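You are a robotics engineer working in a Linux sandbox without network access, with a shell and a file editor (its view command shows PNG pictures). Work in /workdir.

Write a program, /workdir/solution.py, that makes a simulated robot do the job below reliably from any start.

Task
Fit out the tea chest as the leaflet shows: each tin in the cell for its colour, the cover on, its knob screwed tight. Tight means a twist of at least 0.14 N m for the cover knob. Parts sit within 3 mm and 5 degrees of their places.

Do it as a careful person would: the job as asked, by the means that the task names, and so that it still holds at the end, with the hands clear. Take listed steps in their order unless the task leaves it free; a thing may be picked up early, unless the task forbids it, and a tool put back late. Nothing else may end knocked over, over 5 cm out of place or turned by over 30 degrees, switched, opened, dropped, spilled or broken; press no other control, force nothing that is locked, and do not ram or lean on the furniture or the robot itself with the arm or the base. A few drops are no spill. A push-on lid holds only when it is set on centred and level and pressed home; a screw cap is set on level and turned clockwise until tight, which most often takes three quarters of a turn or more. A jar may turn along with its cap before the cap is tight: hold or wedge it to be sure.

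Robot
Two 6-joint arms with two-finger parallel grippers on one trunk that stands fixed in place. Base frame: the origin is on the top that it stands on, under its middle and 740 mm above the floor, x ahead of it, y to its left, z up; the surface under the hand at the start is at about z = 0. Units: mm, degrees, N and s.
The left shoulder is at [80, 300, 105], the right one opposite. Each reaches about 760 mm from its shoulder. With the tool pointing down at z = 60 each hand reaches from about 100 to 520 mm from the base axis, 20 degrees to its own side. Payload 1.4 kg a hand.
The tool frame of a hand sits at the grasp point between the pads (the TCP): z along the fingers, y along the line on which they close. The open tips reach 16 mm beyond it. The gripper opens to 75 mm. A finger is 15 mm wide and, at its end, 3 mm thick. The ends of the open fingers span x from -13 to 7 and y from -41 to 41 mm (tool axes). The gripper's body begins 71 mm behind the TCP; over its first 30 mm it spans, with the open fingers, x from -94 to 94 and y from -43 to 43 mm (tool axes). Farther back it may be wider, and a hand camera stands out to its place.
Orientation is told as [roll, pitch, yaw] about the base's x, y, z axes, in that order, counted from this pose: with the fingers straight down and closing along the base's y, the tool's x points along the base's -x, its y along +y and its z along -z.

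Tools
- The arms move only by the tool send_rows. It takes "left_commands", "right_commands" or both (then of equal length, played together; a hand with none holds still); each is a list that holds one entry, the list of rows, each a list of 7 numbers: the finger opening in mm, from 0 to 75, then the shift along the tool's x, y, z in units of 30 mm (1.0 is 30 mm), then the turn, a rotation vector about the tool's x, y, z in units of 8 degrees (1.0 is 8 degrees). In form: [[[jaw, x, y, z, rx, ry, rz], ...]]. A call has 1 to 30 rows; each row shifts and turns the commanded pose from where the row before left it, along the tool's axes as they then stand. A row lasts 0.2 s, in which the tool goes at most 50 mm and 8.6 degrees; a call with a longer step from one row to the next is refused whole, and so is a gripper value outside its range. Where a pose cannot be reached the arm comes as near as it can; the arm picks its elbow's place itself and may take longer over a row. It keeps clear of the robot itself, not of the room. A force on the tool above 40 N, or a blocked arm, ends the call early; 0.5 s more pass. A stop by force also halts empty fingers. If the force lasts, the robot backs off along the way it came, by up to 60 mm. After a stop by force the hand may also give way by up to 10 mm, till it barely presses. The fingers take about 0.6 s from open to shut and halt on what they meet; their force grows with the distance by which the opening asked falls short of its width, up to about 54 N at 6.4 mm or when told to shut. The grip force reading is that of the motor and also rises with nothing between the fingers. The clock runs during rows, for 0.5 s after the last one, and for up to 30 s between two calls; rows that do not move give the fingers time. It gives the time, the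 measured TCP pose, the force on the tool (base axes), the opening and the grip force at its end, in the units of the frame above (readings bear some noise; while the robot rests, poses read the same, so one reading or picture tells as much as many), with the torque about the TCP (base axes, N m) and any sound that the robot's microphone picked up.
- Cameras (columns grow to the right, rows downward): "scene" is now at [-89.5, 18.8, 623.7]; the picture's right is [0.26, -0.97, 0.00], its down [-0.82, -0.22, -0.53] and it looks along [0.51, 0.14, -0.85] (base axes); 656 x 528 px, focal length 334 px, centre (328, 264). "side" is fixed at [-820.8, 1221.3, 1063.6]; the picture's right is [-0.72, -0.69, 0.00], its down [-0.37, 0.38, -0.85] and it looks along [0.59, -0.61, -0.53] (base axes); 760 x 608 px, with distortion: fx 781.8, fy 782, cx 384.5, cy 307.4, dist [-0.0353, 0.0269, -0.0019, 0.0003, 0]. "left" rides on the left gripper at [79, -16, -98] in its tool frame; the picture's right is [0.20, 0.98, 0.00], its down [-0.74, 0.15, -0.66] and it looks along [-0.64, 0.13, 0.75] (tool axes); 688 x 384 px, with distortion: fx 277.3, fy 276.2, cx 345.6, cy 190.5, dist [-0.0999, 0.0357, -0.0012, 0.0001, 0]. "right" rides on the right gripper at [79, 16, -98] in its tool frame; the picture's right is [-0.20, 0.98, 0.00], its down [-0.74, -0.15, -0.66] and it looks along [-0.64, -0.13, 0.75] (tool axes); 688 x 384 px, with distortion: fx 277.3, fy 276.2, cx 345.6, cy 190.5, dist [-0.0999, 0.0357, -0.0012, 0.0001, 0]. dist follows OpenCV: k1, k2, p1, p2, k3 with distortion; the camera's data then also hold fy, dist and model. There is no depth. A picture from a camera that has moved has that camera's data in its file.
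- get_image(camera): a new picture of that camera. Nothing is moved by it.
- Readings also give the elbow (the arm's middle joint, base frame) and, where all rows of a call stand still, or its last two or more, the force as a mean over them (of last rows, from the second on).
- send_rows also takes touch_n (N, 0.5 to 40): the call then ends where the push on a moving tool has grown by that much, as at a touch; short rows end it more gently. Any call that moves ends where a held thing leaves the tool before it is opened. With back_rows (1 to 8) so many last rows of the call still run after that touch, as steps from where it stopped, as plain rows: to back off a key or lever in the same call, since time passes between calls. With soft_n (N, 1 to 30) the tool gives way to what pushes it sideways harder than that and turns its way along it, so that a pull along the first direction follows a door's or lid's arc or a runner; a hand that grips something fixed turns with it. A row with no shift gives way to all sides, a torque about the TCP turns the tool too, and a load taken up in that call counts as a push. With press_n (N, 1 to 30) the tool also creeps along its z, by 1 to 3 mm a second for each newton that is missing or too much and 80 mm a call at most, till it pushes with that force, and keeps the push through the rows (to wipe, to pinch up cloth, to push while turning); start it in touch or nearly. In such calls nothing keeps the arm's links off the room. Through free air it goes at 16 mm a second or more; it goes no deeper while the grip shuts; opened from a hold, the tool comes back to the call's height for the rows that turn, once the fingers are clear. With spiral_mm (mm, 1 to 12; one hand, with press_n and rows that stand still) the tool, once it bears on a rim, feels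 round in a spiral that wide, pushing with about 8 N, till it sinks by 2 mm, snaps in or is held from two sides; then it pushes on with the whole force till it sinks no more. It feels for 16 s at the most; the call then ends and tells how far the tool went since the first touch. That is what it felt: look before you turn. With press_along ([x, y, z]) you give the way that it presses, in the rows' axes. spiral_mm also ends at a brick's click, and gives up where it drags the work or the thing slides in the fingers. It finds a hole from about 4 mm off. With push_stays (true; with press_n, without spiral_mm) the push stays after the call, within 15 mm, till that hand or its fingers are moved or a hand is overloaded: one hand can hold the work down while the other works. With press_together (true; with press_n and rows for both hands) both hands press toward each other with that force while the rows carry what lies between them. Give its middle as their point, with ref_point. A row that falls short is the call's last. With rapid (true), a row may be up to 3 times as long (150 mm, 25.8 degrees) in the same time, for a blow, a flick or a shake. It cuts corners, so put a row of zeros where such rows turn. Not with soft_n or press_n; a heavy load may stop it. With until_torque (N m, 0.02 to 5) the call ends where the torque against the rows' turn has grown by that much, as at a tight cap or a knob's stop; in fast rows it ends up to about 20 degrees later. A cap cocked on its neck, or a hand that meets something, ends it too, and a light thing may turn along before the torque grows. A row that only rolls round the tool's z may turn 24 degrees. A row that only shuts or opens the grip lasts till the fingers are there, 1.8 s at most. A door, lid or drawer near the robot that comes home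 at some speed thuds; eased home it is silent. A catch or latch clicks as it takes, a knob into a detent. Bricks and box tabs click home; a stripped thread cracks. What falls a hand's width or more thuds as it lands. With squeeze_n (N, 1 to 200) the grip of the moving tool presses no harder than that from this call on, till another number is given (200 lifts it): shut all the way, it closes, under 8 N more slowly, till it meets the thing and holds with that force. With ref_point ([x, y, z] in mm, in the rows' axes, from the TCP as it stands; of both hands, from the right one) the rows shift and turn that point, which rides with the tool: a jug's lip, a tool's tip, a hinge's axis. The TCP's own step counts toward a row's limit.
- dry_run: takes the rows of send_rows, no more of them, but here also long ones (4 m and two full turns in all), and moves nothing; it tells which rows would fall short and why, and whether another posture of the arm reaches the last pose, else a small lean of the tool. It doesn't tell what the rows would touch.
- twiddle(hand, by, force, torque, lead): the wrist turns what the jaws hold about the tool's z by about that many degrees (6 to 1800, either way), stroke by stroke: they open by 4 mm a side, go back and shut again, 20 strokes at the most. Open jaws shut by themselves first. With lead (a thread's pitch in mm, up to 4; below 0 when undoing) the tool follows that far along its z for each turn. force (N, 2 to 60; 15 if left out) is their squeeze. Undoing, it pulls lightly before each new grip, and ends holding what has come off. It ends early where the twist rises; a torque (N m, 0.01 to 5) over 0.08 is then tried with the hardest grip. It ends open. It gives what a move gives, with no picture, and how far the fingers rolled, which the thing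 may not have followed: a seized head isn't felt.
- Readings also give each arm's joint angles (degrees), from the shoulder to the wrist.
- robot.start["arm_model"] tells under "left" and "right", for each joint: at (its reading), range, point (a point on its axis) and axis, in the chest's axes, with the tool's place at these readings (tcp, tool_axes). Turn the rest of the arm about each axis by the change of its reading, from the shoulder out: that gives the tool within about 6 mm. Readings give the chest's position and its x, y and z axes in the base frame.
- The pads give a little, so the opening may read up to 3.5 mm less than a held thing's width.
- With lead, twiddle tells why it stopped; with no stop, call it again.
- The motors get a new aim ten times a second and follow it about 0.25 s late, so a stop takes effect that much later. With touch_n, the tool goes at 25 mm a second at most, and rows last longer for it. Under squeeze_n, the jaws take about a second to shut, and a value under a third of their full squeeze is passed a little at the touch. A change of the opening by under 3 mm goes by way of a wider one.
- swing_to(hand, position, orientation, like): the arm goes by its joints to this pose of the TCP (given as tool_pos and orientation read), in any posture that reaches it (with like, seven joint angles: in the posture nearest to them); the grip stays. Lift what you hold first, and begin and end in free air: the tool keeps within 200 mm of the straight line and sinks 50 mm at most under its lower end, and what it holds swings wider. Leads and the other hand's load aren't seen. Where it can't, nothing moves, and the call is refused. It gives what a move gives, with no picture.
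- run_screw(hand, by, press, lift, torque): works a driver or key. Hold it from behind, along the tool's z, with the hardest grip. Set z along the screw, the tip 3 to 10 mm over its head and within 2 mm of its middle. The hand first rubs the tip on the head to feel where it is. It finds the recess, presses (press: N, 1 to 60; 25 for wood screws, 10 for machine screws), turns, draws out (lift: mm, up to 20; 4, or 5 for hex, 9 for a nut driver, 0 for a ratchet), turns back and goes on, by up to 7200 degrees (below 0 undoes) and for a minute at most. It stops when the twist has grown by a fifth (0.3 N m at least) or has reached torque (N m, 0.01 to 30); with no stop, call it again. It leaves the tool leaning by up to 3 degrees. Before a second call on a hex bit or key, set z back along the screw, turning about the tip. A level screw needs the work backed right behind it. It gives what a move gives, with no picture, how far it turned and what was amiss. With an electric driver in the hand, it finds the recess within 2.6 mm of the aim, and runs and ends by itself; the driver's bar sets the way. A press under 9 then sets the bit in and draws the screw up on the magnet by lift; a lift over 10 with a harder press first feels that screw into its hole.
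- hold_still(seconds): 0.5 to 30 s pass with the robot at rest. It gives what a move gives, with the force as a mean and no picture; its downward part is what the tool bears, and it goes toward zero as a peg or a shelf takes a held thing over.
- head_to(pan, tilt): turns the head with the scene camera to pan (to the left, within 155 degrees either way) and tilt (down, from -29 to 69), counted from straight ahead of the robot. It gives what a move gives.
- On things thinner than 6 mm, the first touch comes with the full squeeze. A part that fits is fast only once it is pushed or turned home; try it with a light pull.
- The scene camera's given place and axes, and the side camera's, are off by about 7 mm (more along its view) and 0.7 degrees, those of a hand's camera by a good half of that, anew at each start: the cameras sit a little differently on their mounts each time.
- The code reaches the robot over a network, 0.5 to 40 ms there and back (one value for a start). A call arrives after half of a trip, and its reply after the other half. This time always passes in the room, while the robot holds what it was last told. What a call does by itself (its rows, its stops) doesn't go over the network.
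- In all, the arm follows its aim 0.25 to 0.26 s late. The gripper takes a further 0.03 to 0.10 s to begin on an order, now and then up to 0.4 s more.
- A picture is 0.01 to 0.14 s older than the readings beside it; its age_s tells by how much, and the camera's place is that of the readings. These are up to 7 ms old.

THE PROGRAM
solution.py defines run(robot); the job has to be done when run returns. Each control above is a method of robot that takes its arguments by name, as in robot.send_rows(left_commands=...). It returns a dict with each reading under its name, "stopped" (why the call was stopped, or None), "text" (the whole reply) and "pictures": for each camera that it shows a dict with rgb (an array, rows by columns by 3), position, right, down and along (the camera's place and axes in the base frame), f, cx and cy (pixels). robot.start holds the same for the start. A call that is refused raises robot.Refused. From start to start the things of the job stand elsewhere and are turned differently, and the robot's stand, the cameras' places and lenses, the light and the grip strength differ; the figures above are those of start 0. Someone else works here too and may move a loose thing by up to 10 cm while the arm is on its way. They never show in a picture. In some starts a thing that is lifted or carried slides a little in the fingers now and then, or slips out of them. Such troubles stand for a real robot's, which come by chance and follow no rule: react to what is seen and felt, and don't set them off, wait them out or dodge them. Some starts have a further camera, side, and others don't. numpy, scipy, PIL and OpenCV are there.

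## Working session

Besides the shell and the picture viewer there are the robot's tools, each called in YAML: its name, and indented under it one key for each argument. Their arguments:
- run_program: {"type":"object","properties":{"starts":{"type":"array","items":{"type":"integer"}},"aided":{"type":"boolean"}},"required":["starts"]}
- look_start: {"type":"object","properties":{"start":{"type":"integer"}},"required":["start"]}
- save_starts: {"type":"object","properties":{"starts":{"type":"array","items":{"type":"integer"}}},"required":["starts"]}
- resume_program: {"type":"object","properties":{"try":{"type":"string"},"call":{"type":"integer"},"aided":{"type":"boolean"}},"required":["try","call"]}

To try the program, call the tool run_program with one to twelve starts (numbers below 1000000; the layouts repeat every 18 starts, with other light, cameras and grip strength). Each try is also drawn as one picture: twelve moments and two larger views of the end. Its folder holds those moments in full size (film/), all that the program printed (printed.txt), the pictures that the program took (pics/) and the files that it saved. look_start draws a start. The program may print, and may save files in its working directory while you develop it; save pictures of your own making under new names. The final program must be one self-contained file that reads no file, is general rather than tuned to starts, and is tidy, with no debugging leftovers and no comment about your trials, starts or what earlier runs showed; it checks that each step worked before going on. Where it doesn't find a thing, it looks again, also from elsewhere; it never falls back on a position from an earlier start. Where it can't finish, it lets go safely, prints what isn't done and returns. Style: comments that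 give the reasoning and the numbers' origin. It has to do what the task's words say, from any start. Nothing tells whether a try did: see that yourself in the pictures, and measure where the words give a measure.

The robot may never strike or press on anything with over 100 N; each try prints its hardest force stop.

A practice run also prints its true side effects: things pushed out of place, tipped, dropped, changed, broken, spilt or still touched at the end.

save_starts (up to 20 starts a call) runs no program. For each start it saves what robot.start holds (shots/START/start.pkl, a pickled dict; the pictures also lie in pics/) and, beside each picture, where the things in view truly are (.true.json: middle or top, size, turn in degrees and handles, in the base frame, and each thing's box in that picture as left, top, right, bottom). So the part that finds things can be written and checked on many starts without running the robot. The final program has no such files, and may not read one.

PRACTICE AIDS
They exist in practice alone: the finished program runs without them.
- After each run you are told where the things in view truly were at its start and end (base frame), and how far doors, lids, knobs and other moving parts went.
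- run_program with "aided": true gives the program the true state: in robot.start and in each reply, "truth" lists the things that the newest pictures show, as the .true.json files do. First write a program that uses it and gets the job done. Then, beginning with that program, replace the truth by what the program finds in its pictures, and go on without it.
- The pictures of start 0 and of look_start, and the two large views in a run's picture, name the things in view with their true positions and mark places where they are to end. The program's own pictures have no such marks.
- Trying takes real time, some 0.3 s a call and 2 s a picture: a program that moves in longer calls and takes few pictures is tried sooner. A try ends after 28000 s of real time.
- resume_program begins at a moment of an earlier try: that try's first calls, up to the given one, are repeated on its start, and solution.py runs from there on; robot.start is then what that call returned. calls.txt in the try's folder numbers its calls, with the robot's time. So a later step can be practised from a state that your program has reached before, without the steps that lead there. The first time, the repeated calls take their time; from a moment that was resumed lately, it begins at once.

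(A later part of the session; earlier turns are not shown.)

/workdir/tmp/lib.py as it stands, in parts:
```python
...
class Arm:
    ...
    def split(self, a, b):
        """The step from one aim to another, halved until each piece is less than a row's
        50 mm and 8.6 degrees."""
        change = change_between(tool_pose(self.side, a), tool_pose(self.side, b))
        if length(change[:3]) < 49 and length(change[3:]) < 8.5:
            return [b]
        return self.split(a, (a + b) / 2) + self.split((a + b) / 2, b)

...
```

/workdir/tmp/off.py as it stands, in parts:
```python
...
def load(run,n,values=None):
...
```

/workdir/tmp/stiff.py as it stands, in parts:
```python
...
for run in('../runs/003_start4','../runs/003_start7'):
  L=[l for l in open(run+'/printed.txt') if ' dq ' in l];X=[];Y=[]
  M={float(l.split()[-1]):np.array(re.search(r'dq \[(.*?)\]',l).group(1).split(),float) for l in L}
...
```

View /workdir/runs/045_start193/film.png

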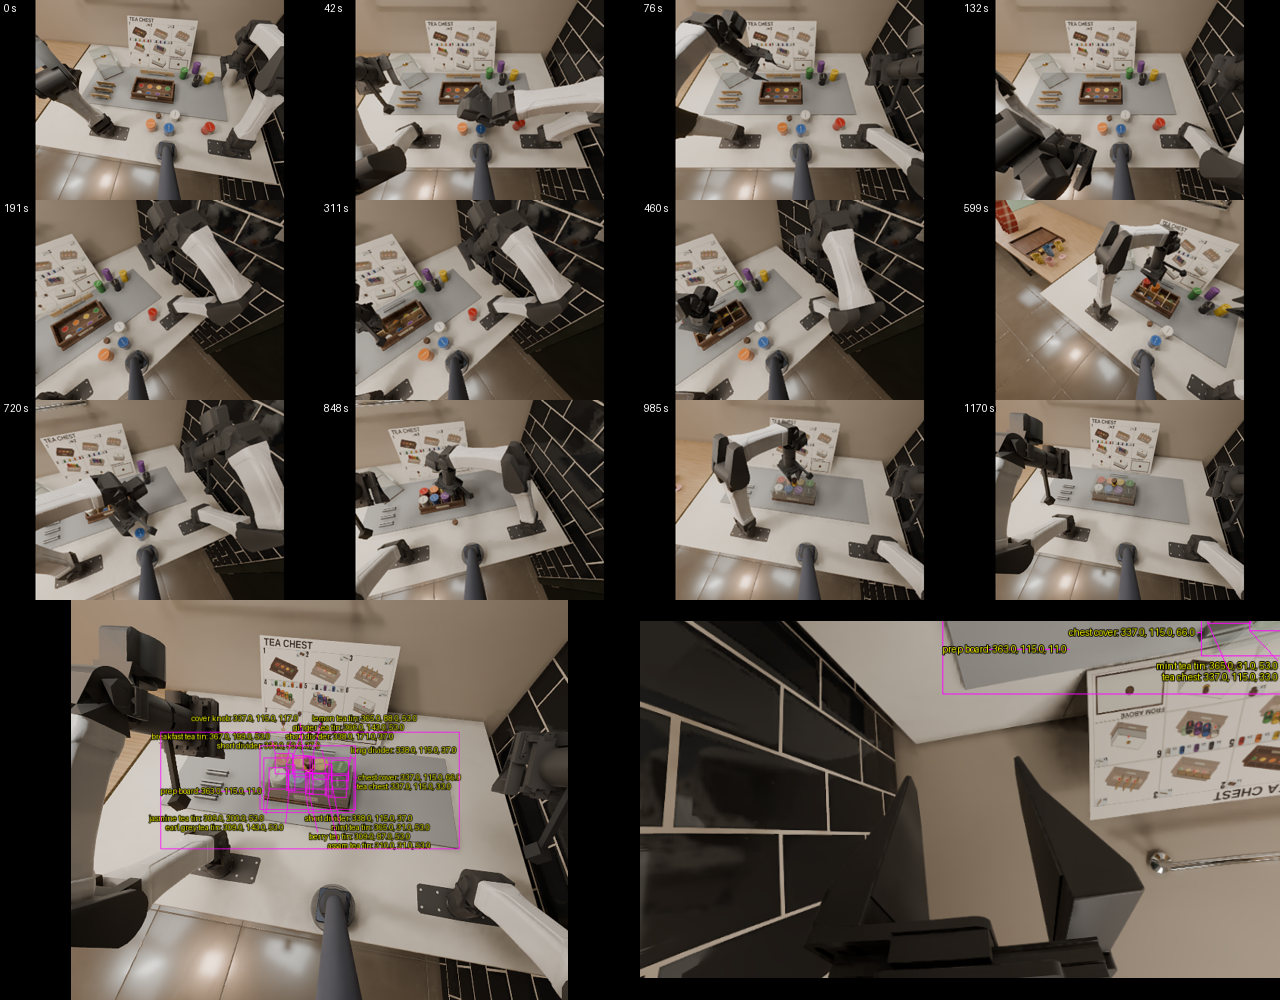

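run_program:
  starts: [198,184,186,189]

```text
start 198: the program ran to its end; ended at 1067 s after 709 calls; force stops 0; side effects: none; picture: runs/046_start198/film.png
truly, at the start (base frame, mm): long divider middle [478.0, 215.0, 27.0], turned -90.0 degrees; short divider middle [248.0, 515.0, 27.0], turned -90.0 degrees; short divider middle [293.0, 515.0, 27.0], turned -90.0 degrees; short divider middle [338.0, 515.0, 27.0], turned -90.0 degrees; breakfast tea tin middle [126.0, 46.0, 35.0], turned 77.0 degrees; ginger tea tin middle [184.0, 146.0, 39.0], turned 102.0 degrees; lemon tea tin middle [103.0, -155.0, 35.0], turned -39.0 degrees; mint tea tin middle [367.0, 40.0, 43.0], turned 157.0 degrees; jasmine tea tin middle [443.0, -28.0, 43.0], turned -178.0 degrees; earl grey tea tin middle [246.0, -280.0, 35.0], turned 57.0 degrees; berry tea tin middle [294.0, -55.0, 43.0], turned -80.0 degrees; assam tea tin middle [206.0, 0.0, 43.0], turned 179.0 degrees; chest cover middle [443.0, 507.0, 56.0], turned -90.0 degrees; cover knob middle [119.0, 503.0, 16.0], turned -10.0 degrees; tea chest middle [338.0, 215.0, 33.0], turned -90.0 degrees; prep board middle [363.0, 215.0, 11.0], turned -90.0 degrees
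truly, at the end (base frame, mm): long divider middle [337.0, 215.0, 37.0], turned 90.0 degrees; short divider middle [337.0, 159.0, 37.0], turned 180.0 degrees; short divider middle [337.0, 215.0, 37.0], turned -180.0 degrees; short divider middle [338.0, 271.0, 37.0], turned -180.0 degrees; breakfast tea tin middle [364.0, 298.0, 53.0], turned 158.0 degrees; ginger tea tin middle [365.0, 244.0, 53.0], turned -19.0 degrees; lemon tea tin middle [364.0, 188.0, 53.0], turned 23.0 degrees; mint tea tin middle [364.0, 132.0, 53.0], turned 167.0 degrees; jasmine tea tin middle [309.0, 299.0, 53.0], turned -121.0 degrees; earl grey tea tin middle [309.0, 245.0, 53.0], turned -46.0 degrees; berry tea tin middle [310.0, 188.0, 53.0], turned 91.0 degrees; assam tea tin middle [309.0, 132.0, 53.0], turned 3.0 degrees; chest cover middle [338.0, 215.0, 66.0], turned -91.0 degrees; cover knob middle [338.0, 215.0, 117.0], turned -55.0 degrees; tea chest middle [338.0, 215.0, 33.0], turned -90.0 degrees; prep board middle [363.0, 215.0, 11.0], turned -90.0 degrees

start 184: the program ran to its end; ended at 980 s after 661 calls; force stops 0; side effects: none; picture: runs/046_start184/film.png
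truly, at the start (base frame, mm): long divider middle [478.0, 15.0, 27.0], turned -90.0 degrees; short divider middle [248.0, 315.0, 27.0], turned -90.0 degrees; short divider middle [293.0, 315.0, 27.0], turned -90.0 degrees; short divider middle [338.0, 315.0, 27.0], turned -90.0 degrees; breakfast tea tin middle [252.0, -454.0, 35.0], turned 116.0 degrees; ginger tea tin middle [248.0, -205.0, 43.0], turned -147.0 degrees; lemon tea tin middle [262.0, -359.0, 43.0], turned -37.0 degrees; mint tea tin middle [73.0, -116.0, 35.0], turned -175.0 degrees; jasmine tea tin middle [174.0, -160.0, 35.0], turned -28.0 degrees; earl grey tea tin middle [491.0, -151.0, 43.0], turned 75.0 degrees; berry tea tin middle [466.0, -349.0, 43.0], turned 16.0 degrees; assam tea tin middle [353.0, -267.0, 43.0], turned -106.0 degrees; chest cover middle [443.0, 307.0, 56.0], turned -90.0 degrees; cover knob middle [159.0, -116.0, 16.0], turned 15.0 degrees; prep board middle [363.0, 15.0, 11.0], turned -90.0 degrees; tea chest middle [338.0, 15.0, 33.0], turned -90.0 degrees
truly, at the end (base frame, mm): long divider middle [338.0, 15.0, 37.0], turned -90.0 degrees; short divider middle [277.0, 313.0, 22.0], turned -90.0 degrees; short divider middle [294.0, 315.0, 27.0], turned -90.0 degrees; short divider middle [338.0, 71.0, 37.0], turned -180.0 degrees; breakfast tea tin middle [252.0, -454.0, 35.0], turned 116.0 degrees; ginger tea tin middle [248.0, -205.0, 43.0], turned -147.0 degrees; lemon tea tin middle [262.0, -359.0, 43.0], turned -37.0 degrees; mint tea tin middle [73.0, -116.0, 35.0], turned -175.0 degrees; jasmine tea tin middle [174.0, -160.0, 35.0], turned -28.0 degrees; earl grey tea tin middle [414.0, -198.0, 43.0], turned 94.0 degrees; berry tea tin middle [466.0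, -349.0, 43.0], turned 16.0 degrees; assam tea tin middle [353.0, -267.0, 43.0], turned -106.0 degrees; chest cover middle [443.0, 307.0, 56.0], turned -90.0 degrees; cover knob middle [159.0, -116.0, 16.0], turned 15.0 degrees; tea chest middle [338.0, 15.0, 33.0], turned -90.0 degrees; prep board middle [363.0, 15.0, 11.0], turned -90.0 degrees
Setback in the step for the long divider: the earl grey tin isn't where it was expected.
Setback in the step for the short divider 2: the short divider 2 has slipped out of the fingers.
Setback in the step for the short divider 2: the short divider 2 isn't where it was expected.
Setback in the step for the short divider 2: the short divider 2 isn't where it was expected.
Gave up: the short divider 2 isn't where it was expected. Not done: short divider 2, short divider 3, breakfast tin, ginger tin, lemon tin, mint tin, jasmine tin, earl grey tin, berry tin, assam tin, cover, knob.

start 186: the program ran to its end; ended at 1143 s after 769 calls; force stops 0; side effects: none; picture: runs/046_start186/film.png
truly, at the start (base frame, mm): long divider middle [478.0, 115.0, 27.0], turned -90.0 degrees; short divider middle [248.0, 415.0, 27.0], turned -90.0 degrees; short divider middle [293.0, 415.0, 27.0], turned -90.0 degrees; short divider middle [338.0, 415.0, 27.0], turned -90.0 degrees; breakfast tea tin middle [522.0, -164.0, 43.0], turned -96.0 degrees; ginger tea tin middle [229.0, -236.0, 43.0], turned 23.0 degrees; lemon tea tin middle [131.0, -139.0, 35.0], turned 176.0 degrees; mint tea tin middle [181.0, -23.0, 39.0], turned 118.0 degrees; jasmine tea tin middle [420.0, -113.0, 43.0], turned -119.0 degrees; earl grey tea tin middle [257.0, -341.0, 39.0], turned -58.0 degrees; berry tea tin middle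 [392.0, -341.0, 35.0], turned 85.0 degrees; assam tea tin middle [457.0, -238.0, 43.0], turned 57.0 degrees; chest cover middle [478.0, 471.0, 54.0], turned -93.0 degrees; cover knob middle [324.0, 515.0, 24.0], turned 24.0 degrees; sugar pot middle [155.0, 867.0, 26.0], turned -125.0 degrees; sugar pot lid middle [255.0, 867.0, 15.0], turned -90.0 degrees
truly, at the end (base frame, mm): long divider middle [338.0, 115.0, 37.0], turned -90.0 degrees; short divider middle [338.0, 116.0, 37.0], turned 180.0 degrees; short divider middle [339.0, 171.0, 37.0], turned 180.0 degrees; short divider middle [338.0, 59.0, 37.0], turned -180.0 degrees; breakfast tea tin middle [364.0, 198.0, 53.0], turned -54.0 degrees; ginger tea tin middle [366.0, 143.0, 53.0], turned 14.0 degrees; lemon tea tin middle [365.0, 87.0, 53.0], turned 87.0 degrees; mint tea tin middle [366.0, 32.0, 53.0], turned -122.0 degrees; jasmine tea tin middle [311.0, 199.0, 53.0], turned -119.0 degrees; earl grey tea tin middle [310.0, 143.0, 53.0], turned 75.0 degrees; berry tea tin middle [311.0, 87.0, 53.0], turned 143.0 degrees; assam tea tin middle [309.0, 31.0, 53.0], turned 93.0 degrees; chest cover middle [338.0, 115.0, 66.0], turned -91.0 degrees; cover knob middle [338.0, 115.0, 117.0], turned -92.0 degrees; tea chest middle [338.0, 115.0, 33.0], turned -90.0 degrees; prep board middle [363.0, 115.0, 11.0], turned -90.0 degrees
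Setback in the step for the long divider: the long divider has slipped out of the fingers.

start 189: the program ran to its end; ended at 1273 s after 822 calls; force stops 0; side effects: none; picture: runs/046_start189/film.png
truly, at the start (base frame, mm): long divider middle [478.0, -85.0, 27.0], turned -90.0 degrees; short divider middle [248.0, 215.0, 27.0], turned -90.0 degrees; short divider middle [293.0, 215.0, 27.0], turned -90.0 degrees; short divider middle [338.0, 215.0, 27.0], turned -90.0 degrees; breakfast tea tin middle [368.0, -411.0, 43.0], turned 14.0 degrees; ginger tea tin middle [211.0, -111.0, 43.0], turned -103.0 degrees; lemon tea tin middle [244.0, -284.0, 43.0], turned 93.0 degrees; mint tea tin middle [340.0, -331.0, 43.0], turned -88.0 degrees; jasmine tea tin middle [260.0, -555.0, 35.0], turned 55.0 degrees; earl grey tea tin middle [448.0, -280.0, 43.0], turned -80.0 degrees; berry tea tin middle [231.0, -476.0, 43.0], turned -88.0 degrees; assam tea tin middle [127.0, -141.0, 35.0], turned -95.0 degrees; chest cover middle [462.0, 291.0, 56.0], turned 72.0 degrees; cover knob middle [251.0, 314.0, 24.0], turned 123.0 degrees; tea chest middle [338.0, -85.0, 33.0], turned -90.0 degrees; prep board middle [363.0, -85.0, 11.0], turned -90.0 degrees
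truly, at the end (base frame, mm): long divider middle [337.0, -85.0, 37.0], turned -90.0 degrees; short divider middle [338.0, -141.0, 37.0], turned 180.0 degrees; short divider middle [338.0, -86.0, 37.0], turned 0.0 degrees; short divider middle [338.0, -30.0, 37.0], turned 0.0 degrees; breakfast tea tin middle [365.0, -2.0, 53.0], turned 113.0 degrees; ginger tea tin middle [367.0, -58.0, 53.0], turned -46.0 degrees; lemon tea tin middle [365.0, -114.0, 53.0], turned -163.0 degrees; mint tea tin middle [366.0, -169.0, 53.0], turned -58.0 degrees; jasmine tea tin middle [310.0, -2.0, 53.0], turned 144.0 degrees; earl grey tea tin middle [310.0, -57.0, 53.0], turned -37.0 degrees; berry tea tin middle [309.0, -112.0, 53.0], turned -87.0 degrees; assam tea tin middle [310.0, -169.0, 53.0], turned -162.0 degrees; chest cover middle [338.0, -86.0, 66.0], turned 89.0 degrees; cover knob middle [338.0, -86.0, 117.0], turned 179.0 degrees; tea chest middle [338.0, -85.0, 33.0], turned -90.0 degrees; prep board middle [363.0, -85.0, 11.0], turned -90.0 degrees
```

```bash
cd /workdir && python3 - <<'E'
import glob,cv2,numpy as np,json
fs=sorted(glob.glob('runs/046_start184/pics/*_left.png'),key=lambda f:int(f.split('/')[-1].split('_')[0]))
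out=[]
for f in fs:
    n=int(f.split('/')[-1].split('_')[0]);d=json.load(open(f[:-3]+'json'))
    v=np.array([277,313,22.])-d['position']
    if n>250 and v@d['along']/np.linalg.norm(v)>.85: out.append((n,f))
print([n for n,_ in out])
ims=[cv2.putText(cv2.imread(f),str(n),(5,25),0,.8,(0,255,255),2) for n,f in out[:6]]
while len(ims)<6: ims.append(0*ims[0])
cv2.imwrite('tmp/a.png',np.vstack([np.hstack(ims[i:i+2]) for i in (0,2,4)]))
E
```

```text
[252, 293, 304, 308, 312, 317, 321, 336, 340, 342, 394, 398, 400, 413, 452, 456, 458, 500, 504, 508, 512, 517, 542, 546, 548, 601, 605, 607, 661, 665, 667]
```

View /workdir/tmp/a.png

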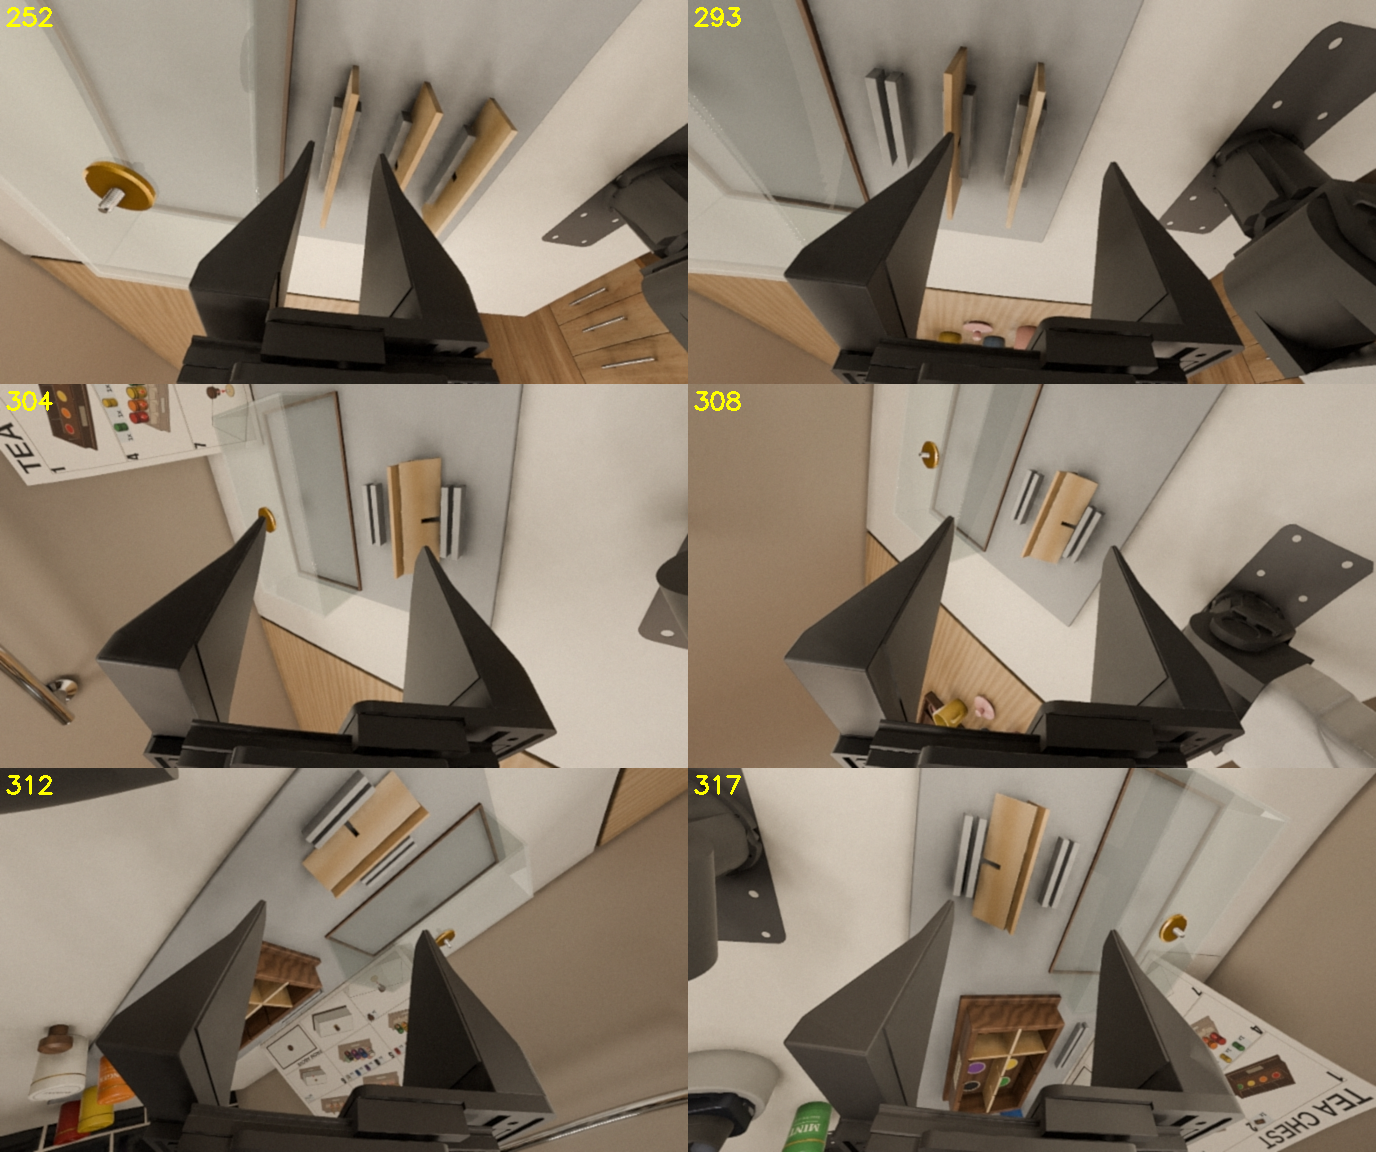

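run_program:
  starts: [190,192,194,197]

```text
start 190: the program ran to its end; ended at 1080 s after 735 calls; force stops 0; side effects: none; picture: runs/047_start190/film.png
truly, at the start (base frame, mm): long divider middle [478.0, 15.0, 27.0], turned -90.0 degrees; short divider middle [248.0, 315.0, 27.0], turned -90.0 degrees; short divider middle [293.0, 315.0, 27.0], turned -90.0 degrees; short divider middle [338.0, 315.0, 27.0], turned -90.0 degrees; breakfast tea tin middle [306.0, -356.0, 43.0], turned -157.0 degrees; ginger tea tin middle [356.0, -274.0, 43.0], turned 51.0 degrees; lemon tea tin middle [550.0, -278.0, 39.0], turned -61.0 degrees; mint tea tin middle [384.0, -493.0, 35.0], turned -85.0 degrees; jasmine tea tin middle [478.0, -195.0, 43.0], turned -142.0 degrees; earl grey tea tin middle [470.0, -280.0, 43.0], turned 8.0 degrees; berry tea tin middle [131.0, -67.0, 35.0], turned -58.0 degrees; assam tea tin middle [428.0, -345.0, 43.0], turned 1.0 degrees; chest cover middle [443.0, 307.0, 56.0], turned -90.0 degrees; cover knob middle [191.0, 229.0, 16.0], turned 148.0 degrees; prep board middle [363.0, 15.0, 11.0], turned -90.0 degrees; tea chest middle [338.0, 15.0, 33.0], turned -90.0 degrees
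truly, at the end (base frame, mm): long divider middle [338.0, 15.0, 37.0], turned -90.0 degrees; short divider middle [338.0, 70.0, 37.0], turned 0.0 degrees; short divider middle [338.0, -42.0, 37.0], turned 180.0 degrees; short divider middle [338.0, 15.0, 37.0], turned 0.0 degrees; breakfast tea tin middle [365.0, 100.0, 53.0], turned -135.0 degrees; ginger tea tin middle [365.0, 43.0, 53.0], turned -134.0 degrees; lemon tea tin middle [365.0, -14.0, 53.0], turned -3.0 degrees; mint tea tin middle [365.0, -69.0, 53.0], turned 5.0 degrees; jasmine tea tin middle [310.0, 97.0, 53.0], turned -90.0 degrees; earl grey tea tin middle [309.0, 43.0, 53.0], turned 5.0 degrees; berry tea tin middle [310.0, -14.0, 53.0], turned -21.0 degrees; assam tea tin middle [308.0, -70.0, 53.0], turned 52.0 degrees; chest cover middle [338.0, 14.0, 66.0], turned -91.0 degrees; cover knob middle [338.0, 14.0, 117.0], turned 96.0 degrees; tea chest middle [338.0, 15.0, 33.0], turned -90.0 degrees; prep board middle [363.0, 15.0, 11.0], turned -90.0 degrees
Setback in the step for the ginger tin: the ginger tin isn't where it was expected.

start 192: the program ran to its end; ended at 1139 s after 755 calls; force stops 0; side effects: none; picture: runs/047_start192/film.png
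truly, at the start (base frame, mm): long divider middle [478.0, 65.0, 27.0], turned -90.0 degrees; short divider middle [248.0, 365.0, 27.0], turned -90.0 degrees; short divider middle [293.0, 365.0, 27.0], turned -90.0 degrees; short divider middle [338.0, 365.0, 27.0], turned -90.0 degrees; breakfast tea tin middle [435.0, -279.0, 43.0], turned -1.0 degrees; ginger tea tin middle [269.0, -341.0, 43.0], turned 85.0 degrees; lemon tea tin middle [571.0, -242.0, 35.0], turned 4.0 degrees; mint tea tin middle [244.0, -254.0, 43.0], turned -50.0 degrees; jasmine tea tin middle [452.0, -426.0, 35.0], turned -120.0 degrees; earl grey tea tin middle [480.0, -92.0, 43.0], turned 13.0 degrees; berry tea tin middle [353.0, -329.0, 43.0], turned 143.0 degrees; assam tea tin middle [404.0, -133.0, 43.0], turned 117.0 degrees; chest cover middle [443.0, 357.0, 56.0], turned -90.0 degrees; cover knob middle [131.0, 3.0, 16.0], turned -151.0 degrees; prep board middle [363.0, 65.0, 11.0], turned -90.0 degrees; tea chest middle [338.0, 65.0, 33.0], turned -90.0 degrees
truly, at the end (base frame, mm): long divider middle [338.0, 65.0, 37.0], turned -90.0 degrees; short divider middle [338.0, 9.0, 37.0], turned -180.0 degrees; short divider middle [338.0, 121.0, 37.0], turned -180.0 degrees; short divider middle [338.0, 65.0, 37.0], turned 180.0 degrees; breakfast tea tin middle [367.0, 148.0, 53.0], turned 87.0 degrees; ginger tea tin middle [365.0, 94.0, 53.0], turned 148.0 degrees; lemon tea tin middle [366.0, 36.0, 53.0], turned 55.0 degrees; mint tea tin middle [367.0, -18.0, 53.0], turned 161.0 degrees; jasmine tea tin middle [310.0, 149.0, 53.0], turned -92.0 degrees; earl grey tea tin middle [310.0, 93.0, 53.0], turned -22.0 degrees; berry tea tin middle [311.0, 36.0, 53.0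], turned -97.0 degrees; assam tea tin middle [311.0, -20.0, 53.0], turned 144.0 degrees; chest cover middle [338.0, 65.0, 66.0], turned -91.0 degrees; cover knob middle [338.0, 65.0, 117.0], turned -114.0 degrees; tea chest middle [338.0, 65.0, 33.0], turned -90.0 degrees; prep board middle [363.0, 65.0, 11.0], turned -90.0 degrees
Setback in the step for the lemon tin: the fingers don't get round the lemon tin.
Setback in the step for the earl grey tin: the fingers don't get round the earl grey tin.

start 194: the program ran to its end; ended at 1088 s after 741 calls; force stops 0; side effects: none; picture: runs/047_start194/film.png
truly, at the start (base frame, mm): long divider middle [478.0, 15.0, 27.0], turned -90.0 degrees; short divider middle [248.0, 315.0, 27.0], turned -90.0 degrees; short divider middle [293.0, 315.0, 27.0], turned -90.0 degrees; short divider middle [338.0, 315.0, 27.0], turned -90.0 degrees; breakfast tea tin middle [329.0, -492.0, 35.0], turned 65.0 degrees; ginger tea tin middle [183.0, -285.0, 39.0], turned -166.0 degrees; lemon tea tin middle [543.0, -273.0, 39.0], turned -152.0 degrees; mint tea tin middle [270.0, -303.0, 43.0], turned 112.0 degrees; jasmine tea tin middle [365.0, -241.0, 43.0], turned 116.0 degrees; earl grey tea tin middle [451.0, -346.0, 43.0], turned 18.0 degrees; berry tea tin middle [278.0, -210.0, 43.0], turned -9.0 degrees; assam tea tin middle [163.0, -177.0, 35.0], turned -180.0 degrees; chest cover middle [468.0, 403.0, 56.0], turned 108.0 degrees; cover knob middle [238.0, 218.0, 24.0], turned 115.0 degrees; prep board middle [363.0, 15.0, 11.0], turned -90.0 degrees; tea chest middle [338.0, 15.0, 33.0], turned -90.0 degrees
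truly, at the end (base frame, mm): long divider middle [338.0, 15.0, 37.0], turned -90.0 degrees; short divider middle [338.0, -41.0, 37.0], turned 180.0 degrees; short divider middle [338.0, 15.0, 37.0], turned 180.0 degrees; short divider middle [338.0, 71.0, 37.0], turned -180.0 degrees; breakfast tea tin middle [365.0, 98.0, 53.0], turned 143.0 degrees; ginger tea tin middle [366.0, 44.0, 53.0], turned 32.0 degrees; lemon tea tin middle [365.0, -13.0, 53.0], turned -83.0 degrees; mint tea tin middle [367.0, -70.0, 53.0], turned 151.0 degrees; jasmine tea tin middle [309.0, 99.0, 53.0], turned 140.0 degrees; earl grey tea tin middle [309.0, 43.0, 53.0], turned 62.0 degrees; berry tea tin middle [311.0, -14.0, 53.0], turned 24.0 degrees; assam tea tin middle [311.0, -70.0, 53.0], turned -65.0 degrees; chest cover middle [338.0, 15.0, 66.0], turned 90.0 degrees; cover knob middle [338.0, 15.0, 117.0], turned 58.0 degrees; tea chest middle [338.0, 15.0, 33.0], turned -90.0 degrees; prep board middle [363.0, 15.0, 11.0], turned -90.0 degrees
Setback in the step for the ginger tin: the ginger tin lies otherwise than it seemed.

start 197: the program ran to its end; ended at 1339 s after 892 calls; force stops 0; side effects: none; picture: runs/047_start197/film.png
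truly, at the start (base frame, mm): long divider middle [478.0, 15.0, 27.0], turned -90.0 degrees; short divider middle [248.0, 315.0, 27.0], turned -90.0 degrees; short divider middle [293.0, 315.0, 27.0], turned -90.0 degrees; short divider middle [338.0, 315.0, 27.0], turned -90.0 degrees; breakfast tea tin middle [177.0, -313.0, 39.0], turned -112.0 degrees; ginger tea tin middle [266.0, -327.0, 43.0], turned 31.0 degrees; lemon tea tin middle [347.0, -356.0, 43.0], turned -157.0 degrees; mint tea tin middle [332.0, -480.0, 35.0], turned -134.0 degrees; jasmine tea tin middle [128.0, -89.0, 35.0], turned -46.0 degrees; earl grey tea tin middle [440.0, -200.0, 43.0], turned -95.0 degrees; berry tea tin middle [213.0, -438.0, 39.0], turned 82.0 degrees; assam tea tin middle [482.0, -277.0, 43.0], turned 177.0 degrees; chest cover middle [500.0, 340.0, 56.0], turned -177.0 degrees; cover knob middle [414.0, 211.0, 24.0], turned 64.0 degrees; prep board middle [363.0, 15.0, 11.0], turned -90.0 degrees; tea chest middle [338.0, 15.0, 33.0], turned -90.0 degrees
truly, at the end (base frame, mm): long divider middle [338.0, 15.0, 37.0], turned -90.0 degrees; short divider middle [338.0, -41.0, 37.0], turned 180.0 degrees; short divider middle [338.0, 71.0, 37.0], turned -180.0 degrees; short divider middle [338.0, 15.0, 37.0], turned 180.0 degrees; breakfast tea tin middle [366.0, 98.0, 53.0], turned 130.0 degrees; ginger tea tin middle [366.0, 43.0, 53.0], turned 77.0 degrees; lemon tea tin middle [366.0, -13.0, 53.0], turned -25.0 degrees; mint tea tin middle [366.0, -68.0, 53.0], turned 101.0 degrees; jasmine tea tin middle [310.0, 98.0, 53.0], turned 144.0 degrees; earl grey tea tin middle [311.0, 42.0, 53.0], turned -67.0 degrees; berry tea tin middle [308.0, -13.0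, 53.0], turned -144.0 degrees; assam tea tin middle [310.0, -70.0, 53.0], turned -152.0 degrees; chest cover middle [338.0, 14.0, 66.0], turned 90.0 degrees; cover knob middle [338.0, 14.0, 117.0], turned 15.0 degrees; tea chest middle [338.0, 15.0, 33.0], turned -90.0 degrees; prep board middle [363.0, 15.0, 11.0], turned -90.0 degrees
```

```bash
cd /workdir && cmp solution.py runs/047_start197/solution.py && cmp solution.py runs/044_start181/solution.py && echo same; grep -nE "note\(|checkpoint|DEV|open\(|truth" solution.py; grep -H . runs/04[4-7]_*/printed.txt | sed 's#runs/##; s#/printed.txt##' | cut -c1-150
```

```text
same
044_start181:Setback in the step for the short divider 2: the cover isn't where it was expected.
044_start182:Setback in the step for the cover: the cover has slipped out of the fingers.
044_start182:Setback in the step for the cover: the cover doesn't sit in the fingers as it did.
044_start196:Setback in the step for the ginger tin: the ginger tin has slipped out of the fingers.
044_start196:Setback in the step for the earl grey tin: the earl grey tin has slipped out of the fingers.
045_start187:Setback in the step for the short divider 2: the cover isn't where it was expected.
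045_start187:Setback in the step for the assam tin: the right arm fell short.
045_start191:Setback in the step for the jasmine tin: the right arm fell short.
045_start193:Setback in the step for the ginger tin: the ginger tin isn't where it was expected.
045_start193:Setback in the step for the ginger tin: the left arm fell short.
045_start195:Setback in the step for the jasmine tin: the jasmine tin has slipped out of the fingers.
046_start184:Setback in the step for the long divider: the earl grey tin isn't where it was expected.
046_start184:Setback in the step for the short divider 2: the short divider 2 has slipped out of the fingers.
046_start184:Setback in the step for the short divider 2: the short divider 2 isn't where it was expected.
046_start184:Setback in the step for the short divider 2: the short divider 2 isn't where it was expected.
046_start184:Gave up: the short divider 2 isn't where it was expected. Not done: short divider 2, short divider 3, breakfast tin, ginger tin, lemon ti
046_start186:Setback in the step for the long divider: the long divider has slipped out of the fingers.
047_start190:Setback in the step for the ginger tin: the ginger tin isn't where it was expected.
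047_start192:Setback in the step for the lemon tin: the fingers don't get round the lemon tin.
047_start192:Setback in the step for the earl grey tin: the fingers don't get round the earl grey tin.
047_start194:Setback in the step for the ginger tin: the ginger tin lies otherwise than it seemed.
```

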